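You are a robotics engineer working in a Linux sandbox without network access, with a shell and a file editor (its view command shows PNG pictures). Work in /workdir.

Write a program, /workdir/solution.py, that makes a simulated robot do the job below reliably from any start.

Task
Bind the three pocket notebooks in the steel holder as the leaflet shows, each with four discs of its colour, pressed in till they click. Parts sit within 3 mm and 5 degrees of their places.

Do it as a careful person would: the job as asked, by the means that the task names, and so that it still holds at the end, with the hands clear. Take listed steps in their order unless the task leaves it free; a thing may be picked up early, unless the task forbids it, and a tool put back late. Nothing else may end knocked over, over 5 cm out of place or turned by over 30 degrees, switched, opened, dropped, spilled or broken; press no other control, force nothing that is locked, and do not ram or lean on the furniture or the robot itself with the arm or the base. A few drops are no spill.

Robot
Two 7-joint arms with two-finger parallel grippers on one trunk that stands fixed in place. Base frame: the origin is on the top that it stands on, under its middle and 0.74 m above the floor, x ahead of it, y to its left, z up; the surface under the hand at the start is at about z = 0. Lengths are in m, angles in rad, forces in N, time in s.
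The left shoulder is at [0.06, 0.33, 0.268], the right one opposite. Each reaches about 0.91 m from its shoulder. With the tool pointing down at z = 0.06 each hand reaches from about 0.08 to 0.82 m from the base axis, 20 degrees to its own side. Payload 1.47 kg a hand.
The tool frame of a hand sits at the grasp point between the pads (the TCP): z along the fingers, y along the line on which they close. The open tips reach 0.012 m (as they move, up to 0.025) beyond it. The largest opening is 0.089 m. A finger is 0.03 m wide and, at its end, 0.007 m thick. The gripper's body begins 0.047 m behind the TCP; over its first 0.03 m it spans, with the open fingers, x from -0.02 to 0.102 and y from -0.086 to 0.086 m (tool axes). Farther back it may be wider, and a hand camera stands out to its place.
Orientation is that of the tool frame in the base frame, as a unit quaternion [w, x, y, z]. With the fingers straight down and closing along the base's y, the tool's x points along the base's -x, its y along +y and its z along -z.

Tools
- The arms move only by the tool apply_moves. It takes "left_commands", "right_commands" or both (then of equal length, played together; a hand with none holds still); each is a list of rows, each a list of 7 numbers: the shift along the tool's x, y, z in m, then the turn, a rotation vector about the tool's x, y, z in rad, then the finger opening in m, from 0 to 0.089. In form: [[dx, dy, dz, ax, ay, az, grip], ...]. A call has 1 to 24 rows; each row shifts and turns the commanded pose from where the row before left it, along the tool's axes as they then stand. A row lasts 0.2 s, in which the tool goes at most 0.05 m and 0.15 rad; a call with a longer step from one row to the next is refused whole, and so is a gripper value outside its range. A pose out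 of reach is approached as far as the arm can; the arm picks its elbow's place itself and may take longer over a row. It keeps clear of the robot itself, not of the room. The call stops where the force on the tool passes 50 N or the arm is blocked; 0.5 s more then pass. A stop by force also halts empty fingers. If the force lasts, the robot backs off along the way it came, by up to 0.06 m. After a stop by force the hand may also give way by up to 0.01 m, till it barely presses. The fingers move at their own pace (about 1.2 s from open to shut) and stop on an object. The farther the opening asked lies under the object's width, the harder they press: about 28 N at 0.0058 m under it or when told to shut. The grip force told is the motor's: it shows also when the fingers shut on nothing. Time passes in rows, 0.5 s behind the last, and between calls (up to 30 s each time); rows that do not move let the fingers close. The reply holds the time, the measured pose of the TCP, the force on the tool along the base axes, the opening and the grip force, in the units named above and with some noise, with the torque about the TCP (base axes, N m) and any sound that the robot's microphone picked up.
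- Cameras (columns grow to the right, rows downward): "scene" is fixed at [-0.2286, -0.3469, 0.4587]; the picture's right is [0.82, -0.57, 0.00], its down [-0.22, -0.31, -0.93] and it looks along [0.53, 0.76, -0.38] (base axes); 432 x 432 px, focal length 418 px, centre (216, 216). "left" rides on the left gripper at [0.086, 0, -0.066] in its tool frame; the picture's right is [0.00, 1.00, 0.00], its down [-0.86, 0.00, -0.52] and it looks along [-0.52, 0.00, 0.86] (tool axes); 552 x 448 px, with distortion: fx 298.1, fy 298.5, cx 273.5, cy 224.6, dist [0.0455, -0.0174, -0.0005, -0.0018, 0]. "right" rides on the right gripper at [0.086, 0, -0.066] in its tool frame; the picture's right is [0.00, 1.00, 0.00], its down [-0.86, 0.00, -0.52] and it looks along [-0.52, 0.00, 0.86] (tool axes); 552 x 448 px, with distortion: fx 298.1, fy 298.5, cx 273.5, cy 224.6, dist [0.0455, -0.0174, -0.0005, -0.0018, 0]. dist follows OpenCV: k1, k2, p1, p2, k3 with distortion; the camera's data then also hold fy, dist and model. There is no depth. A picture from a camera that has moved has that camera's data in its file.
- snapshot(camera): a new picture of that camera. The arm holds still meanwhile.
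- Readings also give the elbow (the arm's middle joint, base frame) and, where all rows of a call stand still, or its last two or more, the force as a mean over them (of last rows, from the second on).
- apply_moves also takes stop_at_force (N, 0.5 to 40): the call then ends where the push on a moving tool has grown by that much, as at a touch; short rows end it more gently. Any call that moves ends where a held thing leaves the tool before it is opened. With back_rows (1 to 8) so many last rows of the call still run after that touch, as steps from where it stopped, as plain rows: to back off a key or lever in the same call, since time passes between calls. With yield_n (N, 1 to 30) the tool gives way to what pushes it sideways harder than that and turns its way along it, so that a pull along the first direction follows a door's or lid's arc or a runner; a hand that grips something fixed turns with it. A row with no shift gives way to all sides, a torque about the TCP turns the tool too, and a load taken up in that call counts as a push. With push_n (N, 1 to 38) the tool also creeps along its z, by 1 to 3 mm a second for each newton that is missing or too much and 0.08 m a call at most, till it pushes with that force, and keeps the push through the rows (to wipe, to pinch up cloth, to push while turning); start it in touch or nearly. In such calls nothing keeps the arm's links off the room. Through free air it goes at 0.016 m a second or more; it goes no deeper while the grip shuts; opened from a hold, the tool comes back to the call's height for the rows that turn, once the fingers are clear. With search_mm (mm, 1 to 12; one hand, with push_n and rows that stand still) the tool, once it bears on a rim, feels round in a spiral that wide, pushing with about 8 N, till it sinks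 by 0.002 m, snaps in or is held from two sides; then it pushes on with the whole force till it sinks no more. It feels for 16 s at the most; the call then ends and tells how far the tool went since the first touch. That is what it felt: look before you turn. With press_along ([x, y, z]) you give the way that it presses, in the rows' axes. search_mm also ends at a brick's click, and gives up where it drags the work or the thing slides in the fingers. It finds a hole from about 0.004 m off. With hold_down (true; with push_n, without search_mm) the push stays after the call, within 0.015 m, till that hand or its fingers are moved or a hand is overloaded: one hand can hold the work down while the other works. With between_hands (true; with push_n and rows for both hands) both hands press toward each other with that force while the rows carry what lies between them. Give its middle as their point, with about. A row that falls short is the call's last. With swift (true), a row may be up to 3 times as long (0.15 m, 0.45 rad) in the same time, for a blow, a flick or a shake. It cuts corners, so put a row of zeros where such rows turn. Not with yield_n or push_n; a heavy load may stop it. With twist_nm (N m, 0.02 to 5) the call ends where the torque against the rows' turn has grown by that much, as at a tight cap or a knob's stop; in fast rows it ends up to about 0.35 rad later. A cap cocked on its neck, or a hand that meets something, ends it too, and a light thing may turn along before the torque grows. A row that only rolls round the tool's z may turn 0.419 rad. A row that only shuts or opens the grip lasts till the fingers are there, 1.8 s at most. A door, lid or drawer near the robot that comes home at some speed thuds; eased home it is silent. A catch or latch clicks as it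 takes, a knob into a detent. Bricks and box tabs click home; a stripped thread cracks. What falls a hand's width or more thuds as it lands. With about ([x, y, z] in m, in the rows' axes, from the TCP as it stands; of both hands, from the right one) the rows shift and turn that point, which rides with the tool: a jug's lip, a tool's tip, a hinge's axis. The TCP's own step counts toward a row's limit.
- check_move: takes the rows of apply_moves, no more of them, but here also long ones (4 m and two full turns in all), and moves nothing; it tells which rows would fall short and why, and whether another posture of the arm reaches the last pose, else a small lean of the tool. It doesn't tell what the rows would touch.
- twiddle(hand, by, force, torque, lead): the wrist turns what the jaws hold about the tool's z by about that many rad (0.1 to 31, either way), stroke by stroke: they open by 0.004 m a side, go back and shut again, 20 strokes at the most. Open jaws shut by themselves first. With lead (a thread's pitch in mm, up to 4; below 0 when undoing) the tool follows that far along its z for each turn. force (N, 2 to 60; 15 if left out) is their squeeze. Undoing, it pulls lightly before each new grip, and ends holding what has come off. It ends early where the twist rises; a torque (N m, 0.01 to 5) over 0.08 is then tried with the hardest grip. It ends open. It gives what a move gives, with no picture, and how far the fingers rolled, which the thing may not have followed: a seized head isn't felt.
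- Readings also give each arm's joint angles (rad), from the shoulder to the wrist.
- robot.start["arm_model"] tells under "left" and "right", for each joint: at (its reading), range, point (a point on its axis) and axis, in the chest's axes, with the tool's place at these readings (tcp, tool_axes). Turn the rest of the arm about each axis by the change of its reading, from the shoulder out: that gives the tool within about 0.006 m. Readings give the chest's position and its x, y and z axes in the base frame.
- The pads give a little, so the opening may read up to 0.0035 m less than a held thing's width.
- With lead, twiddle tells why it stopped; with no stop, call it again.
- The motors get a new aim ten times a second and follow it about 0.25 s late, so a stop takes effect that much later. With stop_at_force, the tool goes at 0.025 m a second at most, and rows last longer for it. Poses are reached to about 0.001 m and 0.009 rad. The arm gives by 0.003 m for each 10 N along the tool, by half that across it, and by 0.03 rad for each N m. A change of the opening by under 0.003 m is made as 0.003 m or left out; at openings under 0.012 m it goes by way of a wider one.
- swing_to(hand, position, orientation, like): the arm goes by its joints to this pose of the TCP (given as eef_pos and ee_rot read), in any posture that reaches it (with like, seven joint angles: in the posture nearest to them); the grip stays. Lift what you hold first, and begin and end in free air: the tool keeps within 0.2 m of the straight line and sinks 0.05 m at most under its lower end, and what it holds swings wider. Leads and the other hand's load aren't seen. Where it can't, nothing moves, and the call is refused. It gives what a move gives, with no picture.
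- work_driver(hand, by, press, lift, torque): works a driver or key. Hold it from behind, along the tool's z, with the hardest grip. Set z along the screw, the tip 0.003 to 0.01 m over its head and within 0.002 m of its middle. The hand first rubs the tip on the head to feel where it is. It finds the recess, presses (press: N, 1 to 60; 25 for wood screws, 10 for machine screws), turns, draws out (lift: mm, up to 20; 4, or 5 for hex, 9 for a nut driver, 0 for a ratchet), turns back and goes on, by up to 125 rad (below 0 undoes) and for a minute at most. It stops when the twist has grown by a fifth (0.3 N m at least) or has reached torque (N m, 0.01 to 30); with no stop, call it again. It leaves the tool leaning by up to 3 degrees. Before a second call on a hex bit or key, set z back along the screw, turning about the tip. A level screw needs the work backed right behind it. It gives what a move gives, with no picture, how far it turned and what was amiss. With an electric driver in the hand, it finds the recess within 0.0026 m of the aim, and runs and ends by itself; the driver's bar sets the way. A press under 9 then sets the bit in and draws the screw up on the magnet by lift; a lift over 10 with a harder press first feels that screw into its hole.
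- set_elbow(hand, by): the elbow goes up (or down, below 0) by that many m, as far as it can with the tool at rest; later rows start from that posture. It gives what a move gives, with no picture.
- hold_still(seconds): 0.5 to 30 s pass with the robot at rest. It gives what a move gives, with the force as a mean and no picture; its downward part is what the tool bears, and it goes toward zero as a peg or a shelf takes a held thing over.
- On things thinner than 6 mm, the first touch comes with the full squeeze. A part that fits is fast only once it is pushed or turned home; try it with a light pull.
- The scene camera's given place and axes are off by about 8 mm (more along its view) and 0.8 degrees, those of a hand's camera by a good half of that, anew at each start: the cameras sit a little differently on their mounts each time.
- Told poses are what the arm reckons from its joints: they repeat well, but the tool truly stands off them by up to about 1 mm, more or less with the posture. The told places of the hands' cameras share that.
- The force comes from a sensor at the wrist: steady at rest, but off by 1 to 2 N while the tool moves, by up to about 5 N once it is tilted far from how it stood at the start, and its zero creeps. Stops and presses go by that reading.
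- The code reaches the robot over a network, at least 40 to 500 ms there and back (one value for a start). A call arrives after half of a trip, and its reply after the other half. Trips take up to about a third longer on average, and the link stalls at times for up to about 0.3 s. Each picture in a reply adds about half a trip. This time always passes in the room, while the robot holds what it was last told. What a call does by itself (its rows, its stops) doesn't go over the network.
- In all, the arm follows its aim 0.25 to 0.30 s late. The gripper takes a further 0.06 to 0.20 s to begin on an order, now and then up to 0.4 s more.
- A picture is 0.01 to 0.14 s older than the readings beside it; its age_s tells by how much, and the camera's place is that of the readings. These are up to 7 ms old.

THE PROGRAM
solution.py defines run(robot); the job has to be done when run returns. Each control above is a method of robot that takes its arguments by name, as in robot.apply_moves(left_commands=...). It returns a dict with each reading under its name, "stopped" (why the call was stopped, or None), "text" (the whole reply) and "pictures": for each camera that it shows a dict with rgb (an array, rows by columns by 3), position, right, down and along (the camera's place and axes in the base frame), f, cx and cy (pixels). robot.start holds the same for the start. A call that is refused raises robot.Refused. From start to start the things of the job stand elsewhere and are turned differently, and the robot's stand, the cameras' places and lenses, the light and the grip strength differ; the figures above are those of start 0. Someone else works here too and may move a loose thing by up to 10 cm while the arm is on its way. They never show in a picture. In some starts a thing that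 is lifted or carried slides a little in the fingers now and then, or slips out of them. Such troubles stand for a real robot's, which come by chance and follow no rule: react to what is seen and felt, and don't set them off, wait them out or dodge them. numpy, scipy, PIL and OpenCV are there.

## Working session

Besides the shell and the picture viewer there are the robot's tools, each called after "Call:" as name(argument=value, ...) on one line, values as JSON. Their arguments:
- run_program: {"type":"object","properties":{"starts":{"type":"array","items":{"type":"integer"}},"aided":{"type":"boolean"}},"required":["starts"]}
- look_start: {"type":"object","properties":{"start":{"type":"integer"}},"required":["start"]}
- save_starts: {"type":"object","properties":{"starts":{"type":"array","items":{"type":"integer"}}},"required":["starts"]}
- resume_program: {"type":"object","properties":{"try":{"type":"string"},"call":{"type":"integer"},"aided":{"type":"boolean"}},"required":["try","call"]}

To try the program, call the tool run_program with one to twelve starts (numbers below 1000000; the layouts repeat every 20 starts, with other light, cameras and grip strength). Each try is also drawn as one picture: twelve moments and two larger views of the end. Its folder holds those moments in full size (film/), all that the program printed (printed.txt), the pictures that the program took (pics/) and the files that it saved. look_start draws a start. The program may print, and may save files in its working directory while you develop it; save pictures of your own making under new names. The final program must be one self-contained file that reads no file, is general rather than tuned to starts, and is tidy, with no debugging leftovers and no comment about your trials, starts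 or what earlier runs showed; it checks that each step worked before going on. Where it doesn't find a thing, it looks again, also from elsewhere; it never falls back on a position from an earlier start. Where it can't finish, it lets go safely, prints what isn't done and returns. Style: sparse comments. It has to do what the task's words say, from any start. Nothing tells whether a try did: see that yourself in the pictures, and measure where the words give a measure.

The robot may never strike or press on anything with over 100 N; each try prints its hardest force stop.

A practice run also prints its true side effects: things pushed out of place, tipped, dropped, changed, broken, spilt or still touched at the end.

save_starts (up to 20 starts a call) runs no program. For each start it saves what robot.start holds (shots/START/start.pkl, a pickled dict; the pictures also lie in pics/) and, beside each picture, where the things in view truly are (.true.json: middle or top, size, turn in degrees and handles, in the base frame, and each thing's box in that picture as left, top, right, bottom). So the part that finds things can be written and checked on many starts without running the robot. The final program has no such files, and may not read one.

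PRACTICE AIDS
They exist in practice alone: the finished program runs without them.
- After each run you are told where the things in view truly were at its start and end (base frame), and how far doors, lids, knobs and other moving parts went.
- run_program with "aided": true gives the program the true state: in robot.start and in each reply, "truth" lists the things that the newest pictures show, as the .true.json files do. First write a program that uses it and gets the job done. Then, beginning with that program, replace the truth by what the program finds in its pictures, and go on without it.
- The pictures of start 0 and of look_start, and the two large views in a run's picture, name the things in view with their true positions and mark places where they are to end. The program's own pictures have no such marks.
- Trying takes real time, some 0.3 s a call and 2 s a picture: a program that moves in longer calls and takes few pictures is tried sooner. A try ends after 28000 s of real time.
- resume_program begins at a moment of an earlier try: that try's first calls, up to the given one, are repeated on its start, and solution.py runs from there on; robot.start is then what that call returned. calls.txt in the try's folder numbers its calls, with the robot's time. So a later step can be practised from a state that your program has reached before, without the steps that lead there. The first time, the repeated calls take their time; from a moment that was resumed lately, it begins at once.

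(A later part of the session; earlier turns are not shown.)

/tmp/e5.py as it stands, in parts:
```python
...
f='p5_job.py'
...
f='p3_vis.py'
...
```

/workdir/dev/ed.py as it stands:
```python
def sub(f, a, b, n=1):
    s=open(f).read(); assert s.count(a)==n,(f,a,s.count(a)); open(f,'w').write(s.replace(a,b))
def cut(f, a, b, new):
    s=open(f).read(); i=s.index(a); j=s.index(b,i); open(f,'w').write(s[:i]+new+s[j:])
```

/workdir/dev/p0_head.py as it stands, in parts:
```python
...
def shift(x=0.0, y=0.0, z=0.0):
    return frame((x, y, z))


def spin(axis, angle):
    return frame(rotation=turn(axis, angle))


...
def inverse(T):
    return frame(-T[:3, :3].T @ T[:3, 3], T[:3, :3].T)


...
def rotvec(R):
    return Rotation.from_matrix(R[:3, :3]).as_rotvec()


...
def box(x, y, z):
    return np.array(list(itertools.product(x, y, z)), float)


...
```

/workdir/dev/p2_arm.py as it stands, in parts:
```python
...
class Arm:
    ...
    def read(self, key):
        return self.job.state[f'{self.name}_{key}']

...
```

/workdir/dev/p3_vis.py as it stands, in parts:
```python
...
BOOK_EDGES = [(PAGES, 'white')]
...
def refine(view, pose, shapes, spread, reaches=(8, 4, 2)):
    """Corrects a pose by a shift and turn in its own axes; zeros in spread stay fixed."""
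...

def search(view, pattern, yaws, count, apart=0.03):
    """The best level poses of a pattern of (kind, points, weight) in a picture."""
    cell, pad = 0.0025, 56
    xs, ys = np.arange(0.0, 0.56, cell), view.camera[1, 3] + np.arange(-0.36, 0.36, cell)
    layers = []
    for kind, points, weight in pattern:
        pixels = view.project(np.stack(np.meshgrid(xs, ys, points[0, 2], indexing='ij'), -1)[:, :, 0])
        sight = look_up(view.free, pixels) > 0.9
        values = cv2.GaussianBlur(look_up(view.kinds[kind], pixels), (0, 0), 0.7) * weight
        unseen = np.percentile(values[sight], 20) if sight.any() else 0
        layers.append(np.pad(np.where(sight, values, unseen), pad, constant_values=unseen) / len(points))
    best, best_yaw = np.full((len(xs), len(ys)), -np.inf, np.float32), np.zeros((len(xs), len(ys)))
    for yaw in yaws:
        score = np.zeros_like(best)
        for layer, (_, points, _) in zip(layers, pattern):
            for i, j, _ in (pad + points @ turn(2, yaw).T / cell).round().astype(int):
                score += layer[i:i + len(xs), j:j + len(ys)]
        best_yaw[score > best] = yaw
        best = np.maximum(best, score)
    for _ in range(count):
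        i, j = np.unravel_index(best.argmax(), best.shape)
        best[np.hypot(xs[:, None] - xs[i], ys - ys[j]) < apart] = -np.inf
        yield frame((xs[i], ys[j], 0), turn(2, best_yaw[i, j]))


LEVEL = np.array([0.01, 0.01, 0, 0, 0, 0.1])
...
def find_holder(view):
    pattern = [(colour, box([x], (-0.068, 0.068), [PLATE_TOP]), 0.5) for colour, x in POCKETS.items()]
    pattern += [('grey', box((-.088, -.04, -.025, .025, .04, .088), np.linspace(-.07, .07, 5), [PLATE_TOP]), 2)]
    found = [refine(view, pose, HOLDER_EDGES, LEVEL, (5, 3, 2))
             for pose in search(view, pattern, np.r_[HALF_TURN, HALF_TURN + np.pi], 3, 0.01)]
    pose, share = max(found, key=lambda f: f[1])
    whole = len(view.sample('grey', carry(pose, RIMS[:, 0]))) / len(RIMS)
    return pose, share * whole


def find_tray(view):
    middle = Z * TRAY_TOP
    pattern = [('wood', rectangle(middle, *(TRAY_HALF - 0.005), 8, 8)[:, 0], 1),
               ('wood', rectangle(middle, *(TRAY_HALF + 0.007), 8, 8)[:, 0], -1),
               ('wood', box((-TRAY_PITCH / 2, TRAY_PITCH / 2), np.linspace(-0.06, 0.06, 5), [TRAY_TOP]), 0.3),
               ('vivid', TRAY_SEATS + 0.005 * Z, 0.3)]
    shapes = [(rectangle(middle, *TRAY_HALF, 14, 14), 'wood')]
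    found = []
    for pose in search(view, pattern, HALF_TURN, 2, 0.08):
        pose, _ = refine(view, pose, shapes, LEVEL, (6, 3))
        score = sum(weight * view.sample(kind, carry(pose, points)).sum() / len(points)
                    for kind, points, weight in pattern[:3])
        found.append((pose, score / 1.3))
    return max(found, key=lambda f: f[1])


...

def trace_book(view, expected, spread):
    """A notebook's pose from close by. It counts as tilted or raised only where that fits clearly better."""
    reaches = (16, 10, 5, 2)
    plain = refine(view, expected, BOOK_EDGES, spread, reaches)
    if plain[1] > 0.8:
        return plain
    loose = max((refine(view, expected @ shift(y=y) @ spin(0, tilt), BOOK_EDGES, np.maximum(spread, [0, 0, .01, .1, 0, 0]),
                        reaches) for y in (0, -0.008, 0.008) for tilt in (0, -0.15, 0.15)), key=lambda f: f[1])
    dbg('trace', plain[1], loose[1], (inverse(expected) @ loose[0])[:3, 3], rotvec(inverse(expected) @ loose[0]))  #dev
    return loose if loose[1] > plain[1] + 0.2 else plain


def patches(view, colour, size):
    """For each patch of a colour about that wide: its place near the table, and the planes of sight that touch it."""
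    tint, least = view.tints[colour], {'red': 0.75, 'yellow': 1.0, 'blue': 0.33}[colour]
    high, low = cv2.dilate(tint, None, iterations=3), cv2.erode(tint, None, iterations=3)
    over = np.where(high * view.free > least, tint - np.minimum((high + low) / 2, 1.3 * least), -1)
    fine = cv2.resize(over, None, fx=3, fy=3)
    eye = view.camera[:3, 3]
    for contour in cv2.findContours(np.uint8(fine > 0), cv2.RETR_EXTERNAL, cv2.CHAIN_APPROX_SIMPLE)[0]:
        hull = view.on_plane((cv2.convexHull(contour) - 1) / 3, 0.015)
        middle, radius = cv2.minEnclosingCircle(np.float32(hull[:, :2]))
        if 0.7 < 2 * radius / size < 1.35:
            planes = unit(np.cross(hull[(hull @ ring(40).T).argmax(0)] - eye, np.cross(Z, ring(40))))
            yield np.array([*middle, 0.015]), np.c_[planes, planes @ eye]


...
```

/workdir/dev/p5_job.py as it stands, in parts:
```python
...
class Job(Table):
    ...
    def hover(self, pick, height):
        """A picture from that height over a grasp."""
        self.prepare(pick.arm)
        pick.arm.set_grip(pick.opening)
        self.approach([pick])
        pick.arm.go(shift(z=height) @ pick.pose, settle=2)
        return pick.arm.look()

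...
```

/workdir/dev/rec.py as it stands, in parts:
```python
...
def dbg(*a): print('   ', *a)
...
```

```bash
cd /workdir/dev; cat p5_job.py
```

```text
# ---------------------------------------------------------------- the job

BOOK_GAP, DISC_GAP, RIM_GAP = 0.028, 0.018, 0.038
BOOK_RISE, DISC_DEPTH, RIM_DEPTH, RIM_ASIDE = 0.11, 0.0255, 0.0205, 0.013
BOOK_TRIES = np.array([(0, 0), (0, 1), (0, -1), (1, 0), (-1, 0), (0, 2), (0, -2), (1, 1), (1, -1), (-1, -1), (-1, 1)])


def top_grasps(*kinds):
    """Tool poses in a notebook's frame, each given by its lean and its place along the punched edge."""
    return [frame((0, end * along, -0.014 + 0.005 * abs(lean)), downward(end * np.pi / 2, lean)) @ shift(z=-0.006)
            for end in (1, -1) for lean, along in kinds]


BOOK_GRASPS = top_grasps((0, 0), (.25, .005), (-.25, 0), (.5, .015), (.5, .03), (.75, .03), (.9, .036), (1.05, .038))
CORNER_GRASPS = top_grasps((0, .055), (0, -.055), (.4, .06), (.8, .058))
EDGE_GRASPS = [frame((0.012, along, -0.037), np.c_[-s * Y, s * Z, -X]) for along in (0.034, -0.034) for s in (1, -1)]
RIM_GRASPS = [(0, 0), (.03, .01), (-.03, -.01), (.25, .012), (.5, .012), (.75, .012), (-.25, -.0135), (-.5, -.0135)]


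class Job(Table):
    def work(self):
        for survey in (self.survey_holder, self.survey_discs, self.survey_books):
            self.persist(survey)
        for colour in COLOURS:
            self.persist(self.stand_book, colour, survey=self.survey_books)
        for _ in range(2):
            for place in self.open_slots():
                with suppress(Trouble):
                    self.persist(self.fit_disc, *place, survey=self.survey_discs)
                self.free_hands()
            self.persist(self.inspect)
            if not self.open_slots():
                break

    def open_slots(self):
        return [place for place in itertools.product(COLOURS, range(len(SLOTS))) if place not in self.fitted]

    def persist(self, step, *arguments, survey=None):
        """Does a step; after a mishap it frees the hands, looks anew and tries again."""
        for attempt in range(6 if survey else 2):
            try:
                if attempt:
                    self.overviews.clear()
                    self.free_hands()
                    if survey:
                        survey()
                return step(*arguments)
            except (Trouble, self.robot.Refused) as trouble:
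                reason = str(trouble)
                print('setback:', reason)
                print('   at', step.__name__, arguments, '#%d' % self.robot.n, odd_things())  #dev
        raise Trouble(reason)

    def put_down(self, ways):
        way = self.approach(ways)
        way.arm.go(shift(z=0.03) @ way.pose)
        self.push_down(way.arm, way.pose, 2, 0.002)
        way.arm.set_grip(way.opening)

    def free_hands(self):
        """Puts back what a hand still holds, and lifts the hands."""
        for arm in sorted(self.arms, key=lambda arm: len(arm.load)):
            if len(arm.load) and arm.source.posture is not None:
                self.put_down([arm.source])
            elif len(arm.load):
                self.put_down(self.lay_ways(arm, arm.load[:, 2:].sum(1).max(), arm.source.opening))
            elif arm.grip == 0:
                arm.set_grip(arm.source.opening)
            arm.rise()

    def leave(self):
        with suppress(Trouble, self.robot.Refused):
            self.free_hands()
        for arm in self.arms:
            with suppress(Trouble, self.robot.Refused):
                if len(arm.load):
                    arm.line(shift(z=-arm.lowest(arm.joints)[0]) @ arm.aim, 0.004, stop_at_force=3)
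                    arm.set_grip(arm.source.opening)
                arm.rise()
                if not arm.stays:
                    arm.park()

    def hover(self, pick, height):
        """A picture from that height over a grasp."""
        self.prepare(pick.arm)
        pick.arm.set_grip(pick.opening)
        self.approach([pick])
        pick.arm.go(shift(z=height) @ pick.pose, settle=2)
        return pick.arm.look()

    def grasp(self, way, width, step=0.004):
        arm = way.arm
        arm.line(way.pose, step, stop_at_force=4)
        if length((arm.pose - way.pose)[:3, 3]) > 0.01:
            raise Trouble('something is in the way of the fingers')
        arm.source = way
        if not -0.003 < arm.set_grip(0) - width < 0.0025:
            raise Trouble('the fingers missed the part')

    def push_down(self, arm, goal, force, step, firm=False):
        """Goes down through the goal till it clicks or pushes with that force; gives the height over the goal.

        A firm push keeps to its line, any other gives way to the side."""
        zero, clicks = np.array(arm.read('force')), self.clicks
        arm.line(shift(z=-0.002) @ goal, step, stop_at_force=3)
        for _ in range(24):
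            felt = arm.read('force') - zero
            if not firm and length(felt[:2]) > max(2, 0.6 * felt[2]):
                move = shift(*0.0012 * unit(felt[:2]))
            elif self.clicks > clicks or felt[2] > force or arm.pose[2, 3] < goal[2, 3] - 0.007:
                break
            else:
                move = shift(*firm * (goal - arm.pose)[:2, 3], -0.0022)
            arm.line(move @ arm.aim, 0.0012)
        return arm.pose[2, 3] - goal[2, 3]

    def inspect(self):
        """Looks the bound notebooks over; a disc that is not seen from any side counts as missing."""
        unseen = set(self.fitted)
        for view in self.circle(self.holder[:3, 3] + HELD_TOP * Z, 0.22):
            unseen = {place for place in unseen if not in_slot(view, self.slot(*place), place[0])}
            dbg('inspect', unseen)  #dev
            if not unseen:
                break
        self.fitted -= unseen

    # -------- from hand to hand

    def meetings(self, giver, offsets):
        """Poses and postures in which the two hands stand at one of these offsets, the best first."""
        arms, options = (giver, giver.other), []
        for axes in Rotation.random(6000, self.random).as_matrix():
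            T = frame(self.random.uniform((0.22, -0.15, 0.24), (0.38, 0.15, 0.36)), axes)
            poses = T, T @ offsets[self.random.integers(len(offsets))]
            if all(P[2, 2] < 0 and P[1, 2] * np.sign(arm.kin.shoulder[1]) < -0.2 for arm, P in zip(arms, poses)):
                costs, paths = zip(*(arm.plan([P @ shift(z=-0.12), P]) for arm, P in zip(arms, poses)))
                if np.isfinite(sum(costs)):
                    a, b = (arm.kin.balls(path[1])[0] for arm, path in zip(arms, paths))
                    gaps = length(a[:, None] - b) - RADII[:, None] - RADII
                    gaps[TOOL, TOOL] = np.inf
                    if gaps.min() > 0.02:
                        options.append((sum(costs), poses, paths))
        return cheapest(options)

    def hand_over(self, giver, held, grasps, opening, width):
        """Passes a part to the other hand, which takes it in one of these grasps; gives its pose in that hand."""
        taker = giver.other
        taker.set_grip(opening)
        for _, (here, there), paths in self.meetings(giver, [held @ grasp for grasp in grasps])[:5]:
            dbg('meeting', _, here[:3, 3], here[:3, 2], there[:3, 2])  #dev
            try:
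                giver.travel(paths[0][1])
                giver.stays = True
                taker.travel(paths[1][0])
                if taker.reaches(there):
                    break
            except NoWay:
                pass
            finally:
                giver.stays = False
        else:
            raise NoWay('the hands cannot meet')
        try:
            taker.go(there @ shift(z=-0.045), 0.015, settle=1)
            taker.look()  #dev
            self.grasp(Way(0, taker, None, there, opening), width, 0.003)
        except Trouble:
            taker.set_grip(opening)
            taker.line(there @ shift(z=-0.12))
            raise
        held = inverse(taker.pose) @ giver.pose @ held
        held[1, 3] = 0
        taker.load = np.c_[carry(inverse(taker.pose) @ giver.pose, giver.load[:, :3]), giver.load[:, 3]]
        giver.set_grip(giver.source.opening)
        giver.go(here @ shift(z=-0.12), 0.015)
        return held

    def lay_ways(self, arm, height, opening):
        """Ways for a hand to come down to that height over a bare part of the table."""
        spots = [spot for spot in carry(self.holder, box(np.arange(-.14, .13, .03), np.arange(-.3, .05, .03), [0.02]))
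                 if all(length((abs(carry(into, spot)) - half).clip(0)) > 0.03 for into, half in self.solids()[1:])]
        return [self.way(arm, frame((x, y, height), downward(yaw)), opening, CRUISE)
                for x, y, _ in spots for yaw in np.arange(4) * np.pi / 2]

    # -------- notebooks

    def book_choices(self, book, colour):
        """Each grasp in which an arm reaches both a notebook and its pocket, with the two ways, the best first."""
        options = []
        for grasps in (BOOK_GRASPS, CORNER_GRASPS):
            for arm, grasp in itertools.product(self.arms, grasps):
                pick, place = (self.way(arm, at @ grasp, BOOK_GAP, BOOK_RISE) for at in (book, self.pocket(colour)))
                if pick and place:
                    cost = pick.cost + place.cost + 0.1 * length(pick.posture - place.posture)
                    options.append((cost, grasp, pick, place))
            if options:
                break
        return cheapest(options)

    def lift_book(self, pick, book, width):
        """Gives the notebook's pose in the tool's frame."""
        arm = pick.arm
        self.grasp(pick, width)
        held = inverse(arm.pose) @ book
        arm.load = np.c_[carry(held, BOOK_CORNERS), np.zeros(8)]
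        arm.go(shift(z=0.02) @ arm.aim, 0.006)
        return held

    def take_book(self, colour):
        """Lifts a standing notebook; gives the way to its pocket and its pose in the hand."""
        book = self.racked[colour]
        choices = self.book_choices(book, colour)
        if not choices:
            raise NoWay(f'no arm reaches both the {colour} notebook and its pocket')
        _, grasp, pick, place = choices[0]
        dbg('BOOK', colour, pick.arm.name, pick.cost, place.cost, grasp[1, 3], np.arcsin(grasp[2, 0]))  #dev
        seen, share = trace_book(self.hover(pick, 0.048), book, LEVEL)
        dbg('racked', (inverse(book) @ seen)[:3, 3], heading(seen) - heading(book), share)  #dev
        if share < 0.55:
            self.vacant.append(book)
            raise Trouble(f'the {colour} notebook is not where it was')
        return place, self.lift_book(pick._replace(pose=seen @ grasp), seen, 2 * BOOK_HALF[0])

    def fetch_book(self, colour):
        """The same for a fallen notebook. One that lies is taken by its edges and passed to the other hand."""
        cover = self.find_stray(colour, 1, COVER_FORM)
        book = book_under(self.look_at(cover[:3, 3], 0.22), cover, colour)
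        print('fallen', carry(book, -0.037 * Z), book[:3, 2], true_near(carry(book, -0.037 * Z), 0.03), '#%d' % self.robot.n)  #dev
        choices = self.book_choices(book, colour)
        if choices:
            _, grasp, pick, place = choices[0]
            self.hover(pick, 0.07)
            pick.arm.go(book @ shift(z=0.04) @ grasp)
            return place, self.lift_book(pick, book, 2 * BOOK_HALF[0])
        for pick in cheapest(self.way(arm, book @ grasp, OPEN, CRUISE) for arm in self.arms for grasp in EDGE_GRASPS):
            taker = pick.arm.other
            grasps = [grasp for grasp in BOOK_GRASPS if hands_apart(pick.pose, OPEN, book @ grasp, BOOK_GAP) > 0.012
                      and self.way(taker, self.pocket(colour) @ grasp, BOOK_GAP, BOOK_RISE)]
            print('edge', pick.arm.name, pick.cost, len(grasps))  #dev
            if grasps:
                self.hover(pick, 0.04)
                pick.arm.line(pick.pose @ shift(z=0.012), 0.002, stop_at_force=3)
                held = self.lift_book(pick._replace(pose=pick.arm.pose @ shift(z=-0.006)), book, BOOK_HEIGHT)
                held = self.hand_over(pick.arm, held, grasps, BOOK_GAP, 2 * BOOK_HALF[0])
                return self.way(taker, self.pocket(colour) @ inverse(held), BOOK_GAP, BOOK_RISE), held
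        raise NoWay(f'no hand gets at the fallen {colour} notebook')

    def stand_book(self, colour):
        place, held = self.take_book(colour) if colour in self.racked else self.fetch_book(colour)
        arm = self.approach([place]).arm
        arm.go(shift(z=0.055) @ self.pocket(colour) @ inverse(held), settle=2)
        view = arm.look()
        seen, share = trace_book(view, view.tool @ held, [.001, .005, .005, 0, 0, 0])
        slide = inverse(view.tool @ held) @ seen
        dbg('in hand', slide[:3, 3], rotvec(slide), share, carry(view.tool @ held, -0.037 * Z), true_near(carry(seen, -0.037 * Z), 0.04))  #dev
        if share > 0.5 and (length(slide[:3, 3]) > 0.0035 or length(rotvec(slide)) > 0.045):
            held = held @ slide
            print('slid', colour, (slide[:3, 3] * 1e3).round(1), rotvec(slide)[0].round(3))  #dev
        view.hide([carry(seen, BOOK_CORNERS), *self.placed()])
        holder, share = refine(view, self.holder, HOLDER_EDGES, LEVEL / 5, (4, 2))
        dbg('holder', holder[:3, 3] - self.holder[:3, 3], heading(holder), share)  #dev
        pocket = (holder if share > 0.5 else self.holder) @ shift(POCKETS[colour], 0, HELD_TOP)
        for x, y in BOOK_TRIES * (0.0025, 0.0035):
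            goal = pocket @ shift(x, y) @ inverse(held)
            arm.go(shift(z=0.04) @ goal, settle=1)
            if self.push_down(arm, goal, 4, 0.002) < 0.008:
                break
            print('book high', colour, (arm.pose - goal)[2, 3].round(4))  #dev
            arm.line(shift(z=0.006) @ arm.pose)
        else:
            raise Trouble(f'the {colour} notebook does not enter its pocket')
        arm.line(shift(z=0.0005) @ arm.pose)
        arm.set_grip(BOOK_GAP)
        arm.go(shift(z=0.048) @ goal, settle=2)
        seen, share = refine(arm.look(), pocket, BOOK_EDGES, [.002, .002, .005, .03, 0, .03], (10, 5, 2))
        dbg('standing', (inverse(pocket) @ seen)[:3, 3], rotvec(inverse(pocket) @ seen), share)  #dev
        if share < 0.5 or length((seen - pocket)[:3, 3]) > 0.005:
            raise Trouble(f'the {colour} notebook does not stand in its pocket')
        self.standing.add(colour)
        self.racked.pop(colour, None)

    # -------- discs

    def disc_ways(self, arm, disc, held=None):
        """Ways to take a standing disc or, given where one lies in the hand, to bring it there."""
        rise = CRUISE + DISC_RADIUS - disc[2, 3]
        return cheapest(self.way(arm, disc @ frame(rotation=downward(yaw, lean)) @ (
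            shift(0.013 * lean, 0, -DISC_DEPTH) if held is None else frame(-held)), DISC_GAP, rise)
            for yaw in (0, np.pi) for lean in np.arange(-4, 6) * 0.15)

    def rim_ways(self, arms, disc, grasps):
        """Ways to just above a lying disc, for grasps given by the lean and how far aside of the fingers it lies.

        Between two bars of the tray the fingers have to get down to its floor."""
        x, y, _ = carry(inverse(self.tray), disc[:3, 3])
        if abs(abs(x) - TRAY_PITCH / 2) < 0.006 and abs(y) < TRAY_HALF[1]:
            disc = self.tray @ shift(x, y, TRAY_TOP + 0.002) @ spin(0, np.pi / 2)
        return cheapest(self.way(arm, disc @ spin(0, -np.pi / 2) @ frame(rotation=downward(yaw, lean)) @
                                 shift(aside, 0, -RIM_DEPTH - 0.005), RIM_GAP, CRUISE - disc[2, 3])
                        for arm in arms for lean, aside in grasps for yaw in np.arange(36) * np.pi / 18)

    def disc_choices(self, discs, slot):
        """Each way to one of these standing discs for an arm that also reaches the slot, the best first."""
        options = []
        for arm in self.arms:
            places = self.disc_ways(arm, slot, DISC_DEPTH * Z)
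            for disc in discs if places else ():
                for pick in self.disc_ways(arm, disc):
                    ahead = min(way.cost + 0.1 * length(way.posture - pick.posture) for way in places)
                    options.append((pick.cost + ahead + 0.3 * (not arm.calibrated), disc, pick))
        return cheapest(options)

    def sight_disc(self, pick, disc, colour, least):
        """Goes over a disc and looks; gives the corrected way and the disc's pose."""
        seen, score = find_disc(self.hover(pick, 0.042), disc, colour, 0.008)
        dbg('seat', (inverse(disc) @ seen)[:3, 3], score, seen[:3, 3], true_near(seen[:3, 3]))  #dev
        if score < least:
            self.vacant.append(disc)
            raise Trouble(f'the {colour} disc is not where it was')
        return pick._replace(pose=seen @ inverse(disc) @ pick.pose), seen

    def lift_disc(self, pick, disc, width, step):
        """Gives the disc's middle in the tool's frame."""
        arm = pick.arm
        arm.go(pick.pose @ shift(z=-0.02))
        self.grasp(pick, width, step)
        self.seats = {i: colour for i, colour in self.seats.items() if length((self.seat(i) - disc)[:3, 3]) > 0.015}
        held = carry(inverse(arm.pose), disc[:3, 3]) * [1, 0, 1]
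        arm.load = np.array([[*held, DISC_RADIUS]])
        arm.go(shift(z=0.012) @ arm.aim, 0.004)
        return held

    def take_disc(self, colour, slot):
        choices = self.disc_choices([self.seat(i) for i, c in self.seats.items() if c == colour], slot)
        if not choices:
            return self.fetch_disc(colour, slot)
        _, disc, pick = choices[0]
        dbg('DISC', colour, pick.arm.name, pick.cost, np.arcsin(pick.pose[2, 0]))  #dev
        return pick.arm, self.lift_disc(*self.sight_disc(pick, disc, colour, 0.48), 2 * DISC_HALF, 0.004)

    def fetch_disc(self, colour, slot):
        """Picks up a fallen disc. One that lies is taken by its rim and passed to the other hand."""
        flat = self.find_stray(colour, -1, DISC_FORM)
        if flat[2, 2] > np.cos(0.16):
            flat = shift(*flat[:2, 3], max(flat[2, 3], DISC_HALF))
        disc = flat @ spin(2, np.arctan2(flat[2, 0], -flat[2, 1])) @ spin(0, np.pi / 2)
        givers = {arm.other: way.cost for arm in self.arms for way in self.disc_ways(arm, slot, DISC_DEPTH * Z)[:1]}
        by_faces = [pick for _, _, pick in self.disc_choices([disc], slot)]
        by_rim = sorted(self.rim_ways(givers, disc, [(0.04, RIM_ASIDE)]), key=lambda way: way.cost + givers[way.arm])
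        ways = by_faces or by_rim or self.rim_ways(self.arms, disc, RIM_GRASPS)
        print('ways', len(by_faces), len(by_rim), len(ways), [(w.arm.name, round(w.cost, 2)) for w in ways[:1]], '#%d' % self.robot.n)  #dev
        if not ways:
            raise NoWay(f'no hand gets at the fallen {colour} disc')
        pick, disc = self.sight_disc(ways[0], disc, colour, 0.3)
        arm = pick.arm
        if by_faces:
            return arm, self.lift_disc(pick, disc, 2 * DISC_HALF, 0.002)
        empty = arm.weigh()
        self.lift_disc(pick._replace(pose=pick.pose @ shift(z=0.0085)), disc, 2 * DISC_RADIUS, 0.0012)
        if arm.weigh() > empty + 1:
            arm.line(shift(z=-0.01) @ arm.aim, 0.004)
            arm.set_grip(RIM_GAP)
            raise Trouble(f'the fallen {colour} disc is jammed')
        if by_rim:
            held = frame((-RIM_ASIDE, 0, RIM_DEPTH), np.c_[-Y, Z, -X])
            grasps = [frame(rotation=downward(yaw)) @ shift(z=-DISC_DEPTH - 0.001) for yaw in (0, np.pi)]
            return arm.other, self.hand_over(arm, held, grasps, DISC_GAP, 2 * DISC_HALF)[:3, 3]
        self.put_down(self.lay_ways(arm, RIM_DEPTH + 0.0075, RIM_GAP))
        self.lost_at = arm.pose[:2, 3]
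        raise Trouble(f'the fallen {colour} disc had to be moved into the open')

    def press_disc(self, arm, slot, grasp):
        """Presses till it clicks. Stopped high, it tries further along the edge; else further across it."""
        along, across = [0, 1.5, -1.5, 3, -3], [0, -3, 3, -6, 6]
        clicks = self.clicks
        while along and across:
            goal = slot @ shift(0.001 * across[0], 0.001 * along[0]) @ grasp
            arm.go(shift(z=0.02) @ goal)
            height = self.push_down(arm, goal, 17, 0.0012, firm=True)
            dbg('pushed', height, arm.read('force'))  #dev
            if self.clicks > clicks:
                return
            print('no click', round(height, 4), (arm.pose - goal)[:2, 3], true_near(slot[:3, 3]))  #dev
            arm.line(shift(z=0.02) @ goal)
            (along if height > 0.004 else across).pop(0)
        raise Trouble('the disc does not click in')

    def fit_disc(self, colour, number):
        arm, held = self.take_disc(colour, self.slot(colour, number))
        slot = self.slot(colour, number)
        grasp = inverse(slot) @ self.approach(self.disc_ways(arm, slot, held)).pose
        arm.go(shift(z=0.028) @ slot @ grasp, settle=2)
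        book, share = refine(arm.look(), self.pocket(colour), BOOK_EDGES, LEVEL / 4, (6, 3, 2))
        dbg('in hand', carry(arm.pose, held), true_near(carry(arm.pose, held), 0.02))  #dev
        dbg('book', (book - self.pocket(colour))[:3, 3], share)  #dev
        if share > 0.35:
            slot = book @ shift(0, SLOTS[number], DISC_SEATED)
        self.press_disc(arm, slot, grasp)
        self.fitted.add((colour, number))
        arm.load = NO_LOAD
        arm.line(shift(z=0.0005) @ arm.pose)
        arm.set_grip(DISC_GAP)
        arm.line(shift(z=0.04) @ arm.aim, settle=2)
        seen, score = find_disc(arm.look(), slot, colour, 0.004)  #dev
        dbg('after', (inverse(slot) @ seen)[:3, 3], score, true_near(slot[:3, 3]))  #dev
        #rel _, score = find_disc(arm.look(), slot, colour, 0.004)
        if score < 0.38:
            self.inspect()
        if (colour, number) not in self.fitted:
            raise Trouble(f'the {colour} disc did not stay in its slot')


def run(robot):
    job = Job(robot)
    try:
        job.work()
    except Trouble as trouble:
        print('stopped:', trouble)
    job.leave()
    undone = [f'{colour} notebook' for colour in COLOURS if colour not in job.standing]
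    undone += [f'{colour} disc {number + 1}' for colour, number in job.open_slots()]
    print('not done: ' + ', '.join(undone) if undone else 'all three notebooks are bound')
```

```bash
cd /workdir/dev; cat p1_kin.py p2_arm.py; cat rec.py; cat t33.py; cat off.py
```

```text
# ---------------------------------------------------------------- kinematics

UPPER_ARM = np.array([0.0525, 0, 0.293])
FOREARM = np.array([-0.0775, 0, 0.3425])
WRIST_TO_TCP = np.array([-0.076, 0, 0.247])
OPEN = 0.089

# Balls (x, y, z, radius) that cover the links, in the axes of shoulder, elbow, wrist and tool.
UPPER_BALLS = np.array([[0, 0, 0, .105], [0, 0, .10, .085], [0, 0, .20, .06]])
FORE_BALLS = np.array([[0, 0, 0, .10], [-.0775, 0, .08, .085], [-.0775, 0, .17, .05], [-.0775, 0, .26, .06]])
WRIST_BALLS = np.array([[0, 0, 0, .075], [-.076, 0, .01, .055], [-.076, 0, .07, .05]])
TOOL_BALLS = np.array([[0, 0, -.14, .064], [-.008, 0, -.095, .064], [.097, 0, -.083, .03], [.06, 0, -.11, .025],
                       [0, .049, -.035, .034], [0, -.049, -.035, .034]])
RADII = np.concatenate([b[:, 3] for b in (UPPER_BALLS, FORE_BALLS, WRIST_BALLS, TOOL_BALLS)])
TOOL = slice(-len(TOOL_BALLS), None)
POLE = np.array([[-.35 * z, 0, .08 + z, .05] for z in np.arange(0, .7, .06)])


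def tip_reach(opening):
    return np.interp(opening, [0, 0.012, 0.03, 0.06, OPEN], [0.0232, 0.0235, 0.0232, 0.0195, 0.0107])


def hand_balls(opening):
    """A closer cover of the hand, for work among the things on the table."""
    tip, y, wide = tip_reach(opening), opening / 2, (-.0145, -.007, 0, .008, .0164)
    finger = np.r_[box(wide, (y, y + .007), tip - np.arange(0, .041, .008)),
                   box((-.008, .008), [y + .014], tip - np.arange(.018, .04, .007)),
                   np.linspace(box(wide, [y + .02], [tip - .04]), box(wide, [.064 + y / 2], [-.05]), 6).reshape(-1, 3)]
    points = np.r_[finger, finger * [1, -1, 1], box(np.linspace(-.025, .102, 9), (-.02, 0, .02), [-.047])]
    return np.r_[np.c_[points, np.zeros(len(points))], TOOL_BALLS[:4] - [0, 0, 0, .005]]


def hands_apart(T, opening, other_T, other_opening):
    a, b = hand_balls(opening), hand_balls(other_opening)
    return (length(carry(T, a[:, None, :3]) - carry(other_T, b[:, :3])) - a[:, 3:] - b[:, 3]).min()


class Kinematics:
    def __init__(self, model, chest):
        self.shoulder = np.add(model['point'][0], chest)
        self.low, self.high = np.array(model['range']).T
        self.low[[2, 4]], self.high[[2, 4]] = (-1.8, -2.0), (1.8, 2.0)
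        self.sign = np.ones(7)
        self.sign[::2] = np.sign(model['axis'][0][2])

    def links(self, q):
        q = np.atleast_2d(q) * self.sign
        upper = turn(2, q[:, 0]) @ turn(1, q[:, 1]) @ turn(2, q[:, 2])
        fore = upper @ turn(1, q[:, 3])
        hand = fore @ turn(2, q[:, 4]) @ turn(1, q[:, 5])
        elbow = self.shoulder + upper @ UPPER_ARM
        wrist = elbow + fore @ FOREARM
        return ((self.shoulder[None], upper), (elbow, fore), (wrist, hand),
                (wrist + hand @ WRIST_TO_TCP, hand @ turn(2, q[:, 6] + np.pi)))

    def tool(self, q):
        position, axes = self.links(q)[-1]
        return frame(position[0], axes[0])

    def balls(self, q):
        shapes = (UPPER_BALLS, FORE_BALLS, WRIST_BALLS, TOOL_BALLS)
        return np.concatenate([p[:, None] + shape[:, :3] @ R.transpose(0, 2, 1)
                               for (p, R), shape in zip(self.links(q), shapes)], axis=1)

    def postures(self, T):
        """Closed-form joint angles for a tool pose, sampled over the last joint."""
        seen = T[:3, :3].T @ (T[:3, 3] - self.shoulder)
        steps = np.r_[0.01, 0.02, 0.04, 0.07, np.arange(0.1, 1.6, 0.06)]
        steps = np.r_[0, steps, -steps]
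        q7 = np.tile(np.r_[steps, steps + np.pi] - np.arctan2(seen[1], seen[0]), 2)
        branch = np.repeat([1, -1], len(q7) // 2)
        hand = T[:3, :3] @ turn(2, -q7 - np.pi)
        d = (T[:3, 3] - self.shoulder) @ hand - WRIST_TO_TCP
        a, b = length(UPPER_ARM), length(FOREARM)
        bend = ((d ** 2).sum(1) - a * a - b * b) / (2 * a * b)
        q4 = np.arctan2(*UPPER_ARM[::2]) - np.arctan2(*FOREARM[::2]) + np.arccos(bend.clip(-1, 0.9999))
        e = turn(1, -q4) @ UPPER_ARM + FOREARM
        sine = -d[:, 1] / e[:, 0]
        q5 = np.arctan2(sine, branch * np.sqrt((1 - sine ** 2).clip(0)))
        q6 = np.arctan2(e[:, 0] * np.cos(q5), e[:, 2]) - np.arctan2(d[:, 0], d[:, 2])
        R = hand @ turn(1, -q6) @ turn(2, -q5) @ turn(1, -q4)
        q = np.c_[np.arctan2(R[:, 1, 2], R[:, 0, 2]), np.arccos(R[:, 2, 2].clip(-1, 1)),
                  np.arctan2(R[:, 2, 1], -R[:, 2, 0]), q4, q5, q6, q7][(abs(bend) < 0.995) & (abs(sine) < 1)]
        q = np.r_[q, q * [1, -1, 1, 1, 1, 1, 1] + [np.pi, 0, np.pi, 0, 0, 0, 0]] * self.sign
        q = (q + np.pi) % (2 * np.pi) - np.pi
        return q[((q > self.low + 0.04) & (q < self.high - 0.04)).all(1)]


# ---------------------------------------------------------------- motion

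CRUISE = 0.118
NO_LOAD = np.zeros((0, 4))
STILL = [np.zeros(6)]


class Arm:
    def __init__(self, job, name):
        self.job, self.name = job, name
        start = job.robot.start
        self.kin = Kinematics(start['arm_model'][name], start['chest position'])
        self.aim = self.pose
        self.grip = min(self.read('opening'), OPEN)
        self.load, self.source = NO_LOAD, None
        self.mounts, self.shunned = [], []
        self.camera_error = np.zeros(6)
        self.calibrated = False
        self.rest = None
        self.stays = True

    def read(self, key):
        return self.job.state[f'{self.name}_{key}']

    @property
    def pose(self):
        return frame(self.read('eef_pos'), Rotation.from_quat(np.roll(self.read('ee_rot'), -1)).as_matrix())

    @property
    def joints(self):
        return np.array(self.read('joint angles'))

    @property
    def other(self):
        return next(arm for arm in self.job.arms if arm is not self)

    @property
    def expected(self):
        """The posture that the other arm has to reckon with."""
        return self.joints if self.stays else self.rest

    @property
    def mount(self):
        mean = np.mean(self.mounts, axis=0)
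        u, _, v = np.linalg.svd(mean[:3, :3])
        return frame(mean[:3, 3], u @ v)

    def look(self):
        picture = self.job.call('snapshot', camera=self.name)['pictures'][self.name]
        axes = np.array([picture['right'], picture['down'], picture['along']], float).T
        self.mounts.append(inverse(self.pose) @ frame(picture['position'], axes))
        return View(picture, self)

    def clearance(self, q):
        """Least gap, for each posture, to the robot itself, the leaflets and the things on the table."""
        balls = self.kin.balls(q)

        def gap(part, others):
            apart = length(balls[:, part, None] - others[..., :3]) - others[..., 3]
            return apart.min(2) - RADII[part]

        columns = np.array([[*arm.kin.shoulder[:2], z, 0.055] for arm in self.job.arms for z in np.arange(.03, .3, .03)])
        fixed = np.r_[POLE, np.c_[self.other.kin.balls(self.other.expected)[0], RADII + 0.012]]
        upper = np.concatenate([balls[:, None, :3], np.full((len(balls), 1, 3, 1), 0.055)], axis=3)
        x, y, z = np.moveaxis(balls, 2, 0)
        leaflet = np.maximum(0.89 * (self.job.leaflet_foot(y) + 0.5 * z - x), z - 0.27) - RADII
        return np.c_[gap(TOOL, columns), gap(slice(8, None), upper), gap(slice(1, None), fixed), leaflet,
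                     (z - RADII)[:, 1:8] - 0.11, x - RADII + 0.36, self.job.back + 0.28 - x - RADII,
                     self.job.room[1] - y - RADII, y - RADII - self.job.room[0],
                     0.12 * (3.7 - np.atleast_2d(q) @ [0, 0, 0, 1, 0, -1, 0])].min(1)

    def strain(self, q):
        margin = np.minimum(q - self.kin.low, self.kin.high - q)
        margin[:, 3] = 2 * np.minimum(margin[:, 3], (q[:, 3] - 0.5) / 2)
        swivel = self.kin.links(q)[1][1][:, 2, 1]
        gap = self.clearance(q)
        cost = 20 * ((0.35 - margin).clip(0) ** 2).sum(1) + 1.5 * swivel ** 2 + 2 * (1 - gap / 0.03).clip(0) ** 2
        cost += 0.1 * q[:, 2] ** 2 + (abs(q[:, [0, 1, 4]]) - 1.4).clip(0).sum(1)
        cost += sum(6 * (1 - abs(q - refused).max(1) / 0.6).clip(0) for refused in self.shunned)
        return np.where(gap > 0, cost, np.inf)

    def plan(self, poses, near=None):
        """Cost and postures for going straight through nearby poses."""
        total, paths = None, None
        for T in poses:
            q = self.kin.postures(T)
            cost = self.strain(q) / len(poses) if len(q) else np.zeros(0)
            q, cost = q[np.isfinite(cost)], cost[np.isfinite(cost)]
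            if not len(q):
                return np.inf, None
            if total is None:
                total, paths = cost + (0 if near is None else 0.06 * length(q - near)), q[:, None]
                continue
            step = abs(paths[:, None, -1] - q).max(2)
            table = total[:, None] + np.where(step < 0.9, step ** 2, np.inf)
            total = table.min(0) + cost
            paths = np.concatenate([paths[table.argmin(0)], q[:, None]], axis=1)
        return total.min(), paths[total.argmin()]

    def commands(self, rows):
        return {f'{self.name}_commands': [[*map(float, row), float(self.grip)] for row in rows]}

    def rows_to(self, T, step):
        change = inverse(self.aim) @ T
        twist = rotvec(change)
        n = int(max(length(change[:3, 3]) / step, length(twist) / 0.1)) + 1
        return [np.r_[change[:3, 3] @ cv2.Rodrigues(twist * i / n)[0], twist] / n for i in range(n)]

    def note(self, reply, T):
        """Keeps track of the commanded pose and of the load; tells whether the move ran to its end."""
        short = length(self.pose[:3, 3] - T[:3, 3]) > 0.004 + 0.001 * length(self.read('force'))
        self.aim = self.pose if reply['stopped'] or short else T
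        if len(self.load) and self.read('opening') < 0.0025:
            self.load, self.job.lost_at = NO_LOAD, self.pose[:2, 3]
            raise Trouble(f'the {self.name} hand lost its part')
        return not (reply['stopped'] or short)

    def line(self, T, step=0.025, settle=0, **guards):
        rows = self.rows_to(T, step) + STILL * settle
        for i in range(0, len(rows), 24):
            reply = self.job.call('apply_moves', **self.commands(rows[i:i + 24]), **guards)
            if reply['stopped']:
                break
        return self.note(reply, T)

    def go(self, T, step=0.025, settle=0, **guards):
        if not self.line(T, step, settle, **guards):
            raise Trouble(f'the {self.name} hand was held up: {self.job.state["stopped"]}')

    def reaches(self, T):
        return 'short' not in self.job.call('check_move', **self.commands(self.rows_to(T, 0.02)))['text']

        if opening != self.grip:
            self.grip, self.load = opening, NO_LOAD
            self.line(self.aim, settle=1)
        return self.read('opening')

    def weigh(self):
        self.job.call('hold_still', seconds=0.5)
        return -self.read('force')[2]

    def lowest(self, q):
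        position, axes = self.kin.links(q)[-1]
        balls = np.r_[hand_balls(self.read('opening')), self.load]
        return position[:, 2] + (axes[:, 2] @ balls[:, :3].T - balls[:, 3]).min(1)

    def route(self, goal, direct):
        start, random = self.joints, self.job.random
        gap = min(0.01, self.clearance([start, goal]).min() - 0.002)
        floor = min(CRUISE - 0.01, self.lowest([start, goal]).min() - 0.003)

        def passable(a, b):
            q = np.linspace(a, b, int(abs(b - a).max() / 0.06) + 3)
            return self.clearance(q).min() > gap and self.lowest(q).min() > floor

        if direct and passable(start, goal):
            return [goal]
        for spread in np.repeat([0.08, 0.15, 0.25, 0.4, 0.5], 60):
            stages = np.linspace(start, goal, random.integers(3, 6))
            stages[1:-1] += random.normal(0, spread, 7)
            stages[1:-1] = stages[1:-1].clip(self.kin.low + 0.1, self.kin.high - 0.1)
            if all(map(passable, stages, stages[1:])):
                return stages[1:]
        raise NoWay(f'the {self.name} arm finds no clear way')

    def swing(self, q, splits=3):
        path = self.kin.links(np.linspace(self.joints, q, 11))[-1][0]
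        astray = length(path - np.linspace(path[0], path[-1], 11)).max() > 0.15
        if splits and (astray or path[:, 2].min() < min(path[0, 2], path[-1, 2]) - 0.035):
            return self.swing((self.joints + q) / 2, splits - 1) and self.swing(q, splits - 1)
        T = self.kin.tool(q)
        reply = self.job.call('swing_to', hand=self.name, position=T[:3, 3].tolist(), like=q.tolist(),
                              orientation=np.roll(Rotation.from_matrix(T[:3, :3]).as_quat(), 1).tolist())
        if not self.note(reply, T) and reply['stopped']:
            raise Trouble(reply['stopped'])
        return abs(self.joints - q).max() < 0.3

    def rise(self):
        missing = CRUISE - self.lowest(self.joints)[0]
        if missing > 0.004:
            self.line(shift(z=missing) @ self.aim)

    def park(self):
        if length(self.pose[:3, 3] - self.kin.tool(self.rest)[:3, 3]) > 0.01:
            stays, self.other.stays = self.other.stays, True
            try:
                self.travel(self.rest)
            finally:
                self.other.stays = stays

    def travel(self, goal):
        if not self.other.stays:
            self.other.park()
        self.rise()
        for attempt in range(3):
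            try:
                all(self.swing(q) for q in self.route(goal, direct=not attempt))
            except self.job.robot.Refused:
                continue
            if abs(self.aim - self.kin.tool(goal)).max() < 0.01:
                return
        raise NoWay(f'the {self.name} arm is refused its way')



import pickle as _pk, time as _tm
import builtins as _bi
_trace = []
def print(*a):
    _trace.append(' '.join(map(str, a)))
    if not _trace[-1].startswith(' '): _bi.print(*a)
def dbg(*a): print('   ', *a)
_truth = []
def true_near(p, r=0.015):
    return [(t['name'][:4], t['centre'], t.get('yaw'), t.get('tilt')) for t in _truth if 'centre' in t and np.linalg.norm(np.subtract(t['centre'], p)) < r]
def odd_things():
    ok = {'bind': (.026, .088, .087), 'pock': (.049, .045)}
    return [(t['name'][:4], t['centre'], t.get('yaw'), t.get('tilt')) for t in _truth if 'centre' in t and t['name'][:4] in ok and min(abs(t['centre'][2] - z) for z in ok[t['name'][:4]]) > .0015]
class _Rec:
    def __init__(s, r):
        s._r = r; s.start = r.start; s.Refused = r.Refused; s.log = [('start', {}, r.start)]; s.last = r.start; s.n = 0
    def __getattr__(s, name):
        def call(**k):
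            t = _tm.time(); s.n += 1
            try: r = getattr(s._r, name)(**k)
            except s.Refused as e:
                print('  #%d %s REFUSED %s %s' % (s.n, name, e, k)); s.log.append((name, k, str(e))); raise
            s.log.append((name, k, r)); _truth[:] = r.get('truth') or _truth
            h = k.get('hand') or ('left' if 'left_commands' in k else 'right')
            if 'clock' in r:
                extra = {a: b for a, b in r.items() if not a.startswith(('left', 'right', 'chest', 'clock', 'text', 'truth', 'pictures', 'arm_model', 'stopped in', 'head')) and b}
                if 'stopped' in extra: extra['stopped'] = extra['stopped'].split(';')[0].replace('the force on the tool changed by as much as was asked', 'touch')
                print('  #%d %s %s t%.0f' % (s.n, name[:5], h[0], r['clock']), len(k.get(h + '_commands', [])), {a: b for a, b in k.items() if a not in (h + '_commands', 'hand', 'position', 'orientation', 'like')} or '',
                      r[h + '_eef_pos'], 'F', r[h + '_force'], 'op', r[h + '_opening'], r[h + '_finger_force'],
                      ('q %s dq %.2f' % (np.round(r[h + '_joint angles'], 2).tolist(), abs(np.array(r[h + '_joint angles']) - k['like']).max()) if 'like' in k else ''), extra or '')
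            else: print('  #%d %s %s' % (s.n, name, k.get('camera', r['text'])))
            return r
        return call
_run = run
def run(robot):
    r = _Rec(robot)
    np.set_printoptions(precision=4, suppress=True, linewidth=200)
    try: _run(r)
    finally:
        open('trace.txt', 'w').write('\n'.join(_trace) + '\n')
        _pk.dump([(n, k, {**x, 'pictures': {c: {a: b for a, b in p.items() if a != 'rgb'} for c, p in x['pictures'].items()}} if isinstance(x, dict) else x) for n, k, x in r.log], open('log.pkl', 'wb'))
exec(open('/workdir/dev/off.py').read())
from multiprocessing import Pool
def one(d):
    try: lines=open(d+'/trace.txt').read().split('\n')
    except: return []
    want={}
    for l in lines:
        m=re.match(r'  #(\d+) snapshot',l)
        if m: n=int(m[1])
        if l.startswith('    in hand') and "'pock'" in l and l.count('[')>=5:
            b=re.findall(r'\[([^\[\]]*?)\]',l); want[n]=(np.array(b[2].split(),float),np.array(eval(b[3])))
    if not want: return []
    vs,arms,log,holder=load_cal(d,lambda n,o,p:n in want); out=[]
    for v in vs:
        e,t=want[v.n]; E=frame(e+.037*Z,holder[:3,:3]); c=[]
        for y,z in itertools.product(np.arange(-3,4)*.0085,(0,-.01,-.02)):
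            free=np.eye(6)[:3]; pose=E@shift(0,y,z); seen=inverse(v.camera)@pose
            x,share,count=fit([(v,PAGES,'white',lambda x:seen@nudge(x@free))],[.001,.005,.005],(16,10,5,2))
            c.append([y,z,y+x[1],z+x[2],share,count])
        out.append((d[-11:],v.n,t-e,np.array(c)))
    return out
if __name__=='__main__':
    R=sum(Pool(8).map(one,sorted(glob.glob('/workdir/runs/0[24][0-9]_*'))),[])
    pickle.dump(R,open('/workdir/tmp/inhand.pkl','wb')); print(len(R))
import os,glob,json,pickle,time,sys
D=os.path.dirname(os.path.abspath(__file__))+'/'
exec(''.join(open(f).read() for f in sorted(glob.glob(D+'p[0-9]_*.py'))))
np.set_printoptions(precision=4,suppress=True,linewidth=190)
def dbg(*a): print('   ',*a)
class FakeArm:
    mount=Arm.mount
    def __init__(s,n): s.name=n; s.mounts=[]; s.camera_error=np.zeros(6)
    def read(s,k): return s.st[f'{s.name}_{k}']
    pose=Arm.pose
def load_run(d,keep=lambda n,st,p:True):
    """views of a run, in order, with .n (call), .rgb, .st (last reading), .truth"""
    log=pickle.load(open(d+'/log.pkl','rb')); arms={h:FakeArm(h) for h in HANDS}; st=log[0][2]; out=[]
    files=sorted((f for f in glob.glob(d+'/pics/*.png') if '/000_' not in f),key=lambda f:int(os.path.basename(f).split('_')[0]))
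    files=files[-sum(l[0]=='snapshot' for l in log):]
    for n,(name,k,r) in enumerate(log):
        if isinstance(r,dict) and 'clock' in r: st=r
        if name=='snapshot':
            f=files.pop(0)
            if k['camera']=='scene': continue
            a=arms[k['camera']]; a.st=st; p=dict(r['pictures'][k['camera']]); p['rgb']=cv2.imread(f)[:,:,::-1].copy()
            a.mounts.append(inverse(a.pose)@frame(p['position'],np.array([p['right'],p['down'],p['along']]).T))
            if not keep(n,a.read('opening'),p): continue
            v=View(p,a); v.rgb=p['rgb']; v.n=n; v.st=st; v.file=f; v.truth=r.get('truth'); out.append(v)
    return out,arms,log
def draw(v,items,sc=2,mask=True):
    im=cv2.resize(v.rgb[:,:,::-1],None,fx=sc,fy=sc,interpolation=cv2.INTER_CUBIC)
    if mask:
        c,_=cv2.findContours(cv2.resize(v.free,None,fx=sc,fy=sc).round().astype(np.uint8),cv2.RETR_LIST,cv2.CHAIN_APPROX_SIMPLE); cv2.drawContours(im,c,-1,(255,0,255),1)
    for P in items:
        for u in v.project(P): cv2.circle(im,tuple(int(x) for x in ((u+.5)*sc-.5).round()),1,(0,255,0),-1)
    return im
import re
def load_cal(d,*k):
    vs,arms,log=load_run(d,*k); fing=list(HANDS); holder=None
    for l in open(d+'/trace.txt'):
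        b=re.findall(r'\[(.*?)\]',l)
        if l.startswith('    fingers') and fing: arms[fing.pop(0)].camera_error=np.array(b[0].split(),float)
        if l.startswith('    calibrated'):
            arms[l.split()[1]].camera_error=np.array(b[0].split(),float); holder=frame(np.array(b[1].split(),float),turn(2,float(l.split()[-1])))
    for v in vs: v.hide()
    return vs,arms,log,holder
```

```bash
cd /workdir/dev; cp -r /workdir/dev /workdir/tmp/dev_bak_1810; cat > /tmp/e.py <<'EOF'
exec(open('/workdir/dev/ed.py').read())
cut('p3_vis.py','def trace_book(','def patches(','''def trace_book(view, expected, spread, slides):
    """A notebook's pose from close by. It counts as far slid, or as tilted, only where that fits clearly better."""
    tilts = [shift(y=y) @ spin(0, tilt) for y in (0, -0.008, 0.008) for tilt in (0, -0.15, 0.15)]
    loose = np.maximum(spread, [0, 0, .01, .1, 0, 0])
    book, share = expected, 0.0
    for guesses, free in (([shift()], spread), (map(frame, slides), spread), (tilts, loose)):
        found = best_fit(refine(view, expected @ guess, BOOK_EDGES, free, (16, 10, 5, 2)) for guess in guesses)
        dbg('trace', found[1], (inverse(expected) @ found[0])[:3, 3], rotvec(inverse(expected) @ found[0]))  #dev
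        if found[1] > share + 0.18:
            book, share = found
        if share > 0.8:
            break
    return book, share


''')
sub('p3_vis.py','def search(view','''def best_fit(fits):
    return max(fits, key=lambda found: found[1])


def search(view''',1)
sub('p3_vis.py','pose, share = max(found, key=lambda f: f[1])','pose, share = best_fit(found)',1)
sub('p3_vis.py','return max(found, key=lambda f: f[1])','return best_fit(found)',1)
sub('p5_job.py','trace_book(self.hover(pick, 0.048), book, LEVEL)','trace_book(self.hover(pick, 0.048), book, LEVEL, box([0], (-0.025, 0.025), [0]))',1)
sub('p5_job.py','trace_book(view, view.tool @ held, [.001, .005, .005, 0, 0, 0])','trace_book(view, view.tool @ held, [.001, .005, .005, 0, 0, 0], SLIDES)',1)
sub('p5_job.py','BOOK_TRIES = ','SLIDES = box([0], (0, -0.0085, 0.0085), (0, -0.01, -0.02))\nBOOK_TRIES = ',1)
EOF
python3 /tmp/e.py; cat ed.py; grep -n "def trace_book" -A 18 p3_vis.py; grep -n "fits\|books\|racked\|BOOK" /workdir/runs/043_start59/trace.txt | head -30
```

```text
def sub(f, a, b, n=1):
    s=open(f).read(); assert s.count(a)==n,(f,a,s.count(a)); open(f,'w').write(s.replace(a,b))
def cut(f, a, b, new):
    s=open(f).read(); i=s.index(a); j=s.index(b,i); open(f,'w').write(s[:i]+new+s[j:])
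362:def trace_book(view, expected, spread, slides):
363-    """A notebook's pose from close by. It counts as far slid, or as tilted, only where that fits clearly better."""
364-    tilts = [shift(y=y) @ spin(0, tilt) for y in (0, -0.008, 0.008) for tilt in (0, -0.15, 0.15)]
365-    loose = np.maximum(spread, [0, 0, .01, .1, 0, 0])
366-    book, share = expected, 0.0
367-    for guesses, free in (([shift()], spread), (map(frame, slides), spread), (tilts, loose)):
368-        found = best_fit(refine(view, expected @ guess, BOOK_EDGES, free, (16, 10, 5, 2)) for guess in guesses)
369-        dbg('trace', found[1], (inverse(expected) @ found[0])[:3, 3], rotvec(inverse(expected) @ found[0]))  #dev
370-        if found[1] > share + 0.18:
371-            book, share = found
372-        if share > 0.8:
373-            break
374-    return book, share
375-
376-
377-def patches(view, colour, size):
378-    """For each patch of a colour about that wide: its place near the table, and the planes of sight that touch it."""
379-    tint, least = view.tints[colour], {'red': 0.75, 'yellow': 1.0, 'blue': 0.33}[colour]
380-    high, low = cv2.dilate(tint, None, iterations=3), cv2.erode(tint, None, iterations=3)
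15:    fits [0.8  0.73]
16:    books [array([0.2563, 0.4889])]
20:    fits [1.   1.   1.   1.   1.   1.   0.77 0.73 0.73]
21:    books [array([0.2563, 0.4889]), array([0.1336, 0.4548]), array([0.1917, 0.4835])]
25:    BOOK red left 1.0310857993842526 1.3070402109318655 0.032876553231625215 0.4999999999999999
36:    racked [-0.0022 -0.0009  0.    ] -0.004154739301454047 0.9857142857142858
55:    BOOK yellow left 0.2632628338871767 0.52683793234802 -7.347880794884119e-19 -1.2246467991473532e-16
62:    racked [ 0.0025 -0.0025  0.    ] 0.006803957691084772 0.6714285714285714
142:    fits [1.   1.   1.   1.   0.91 0.91 0.73 0.73]
143:    books [array([0.1315, 0.4533]), array([0.2487, 0.5113])]
147:    BOOK yellow left 0.3106740004973268 0.5620917406953674 -7.347880794884119e-19 -1.2246467991473532e-16
153:    racked [-0.0001 -0.0001  0.    ] 0.001085659150669549 0.9428571428571428
172:    BOOK blue left 1.09108245616178 1.4858793743254555 0.032876553231625215 0.4999999999999999
178:    racked [ 0.0003 -0.0005  0.    ] 0.0007437626144540244 1.0
189:    fits [0.87 0.87]
190:    books [array([0.1211, 0.4673])]
194:    BOOK blue left 1.0964582923967439 1.548393256015339 0.017876553231625215 0.4999999999999999
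201:    racked [ 0.004  -0.0014  0.0083] -0.07934235707877674 0.9285714285714286
563:all three notebooks are bound
```

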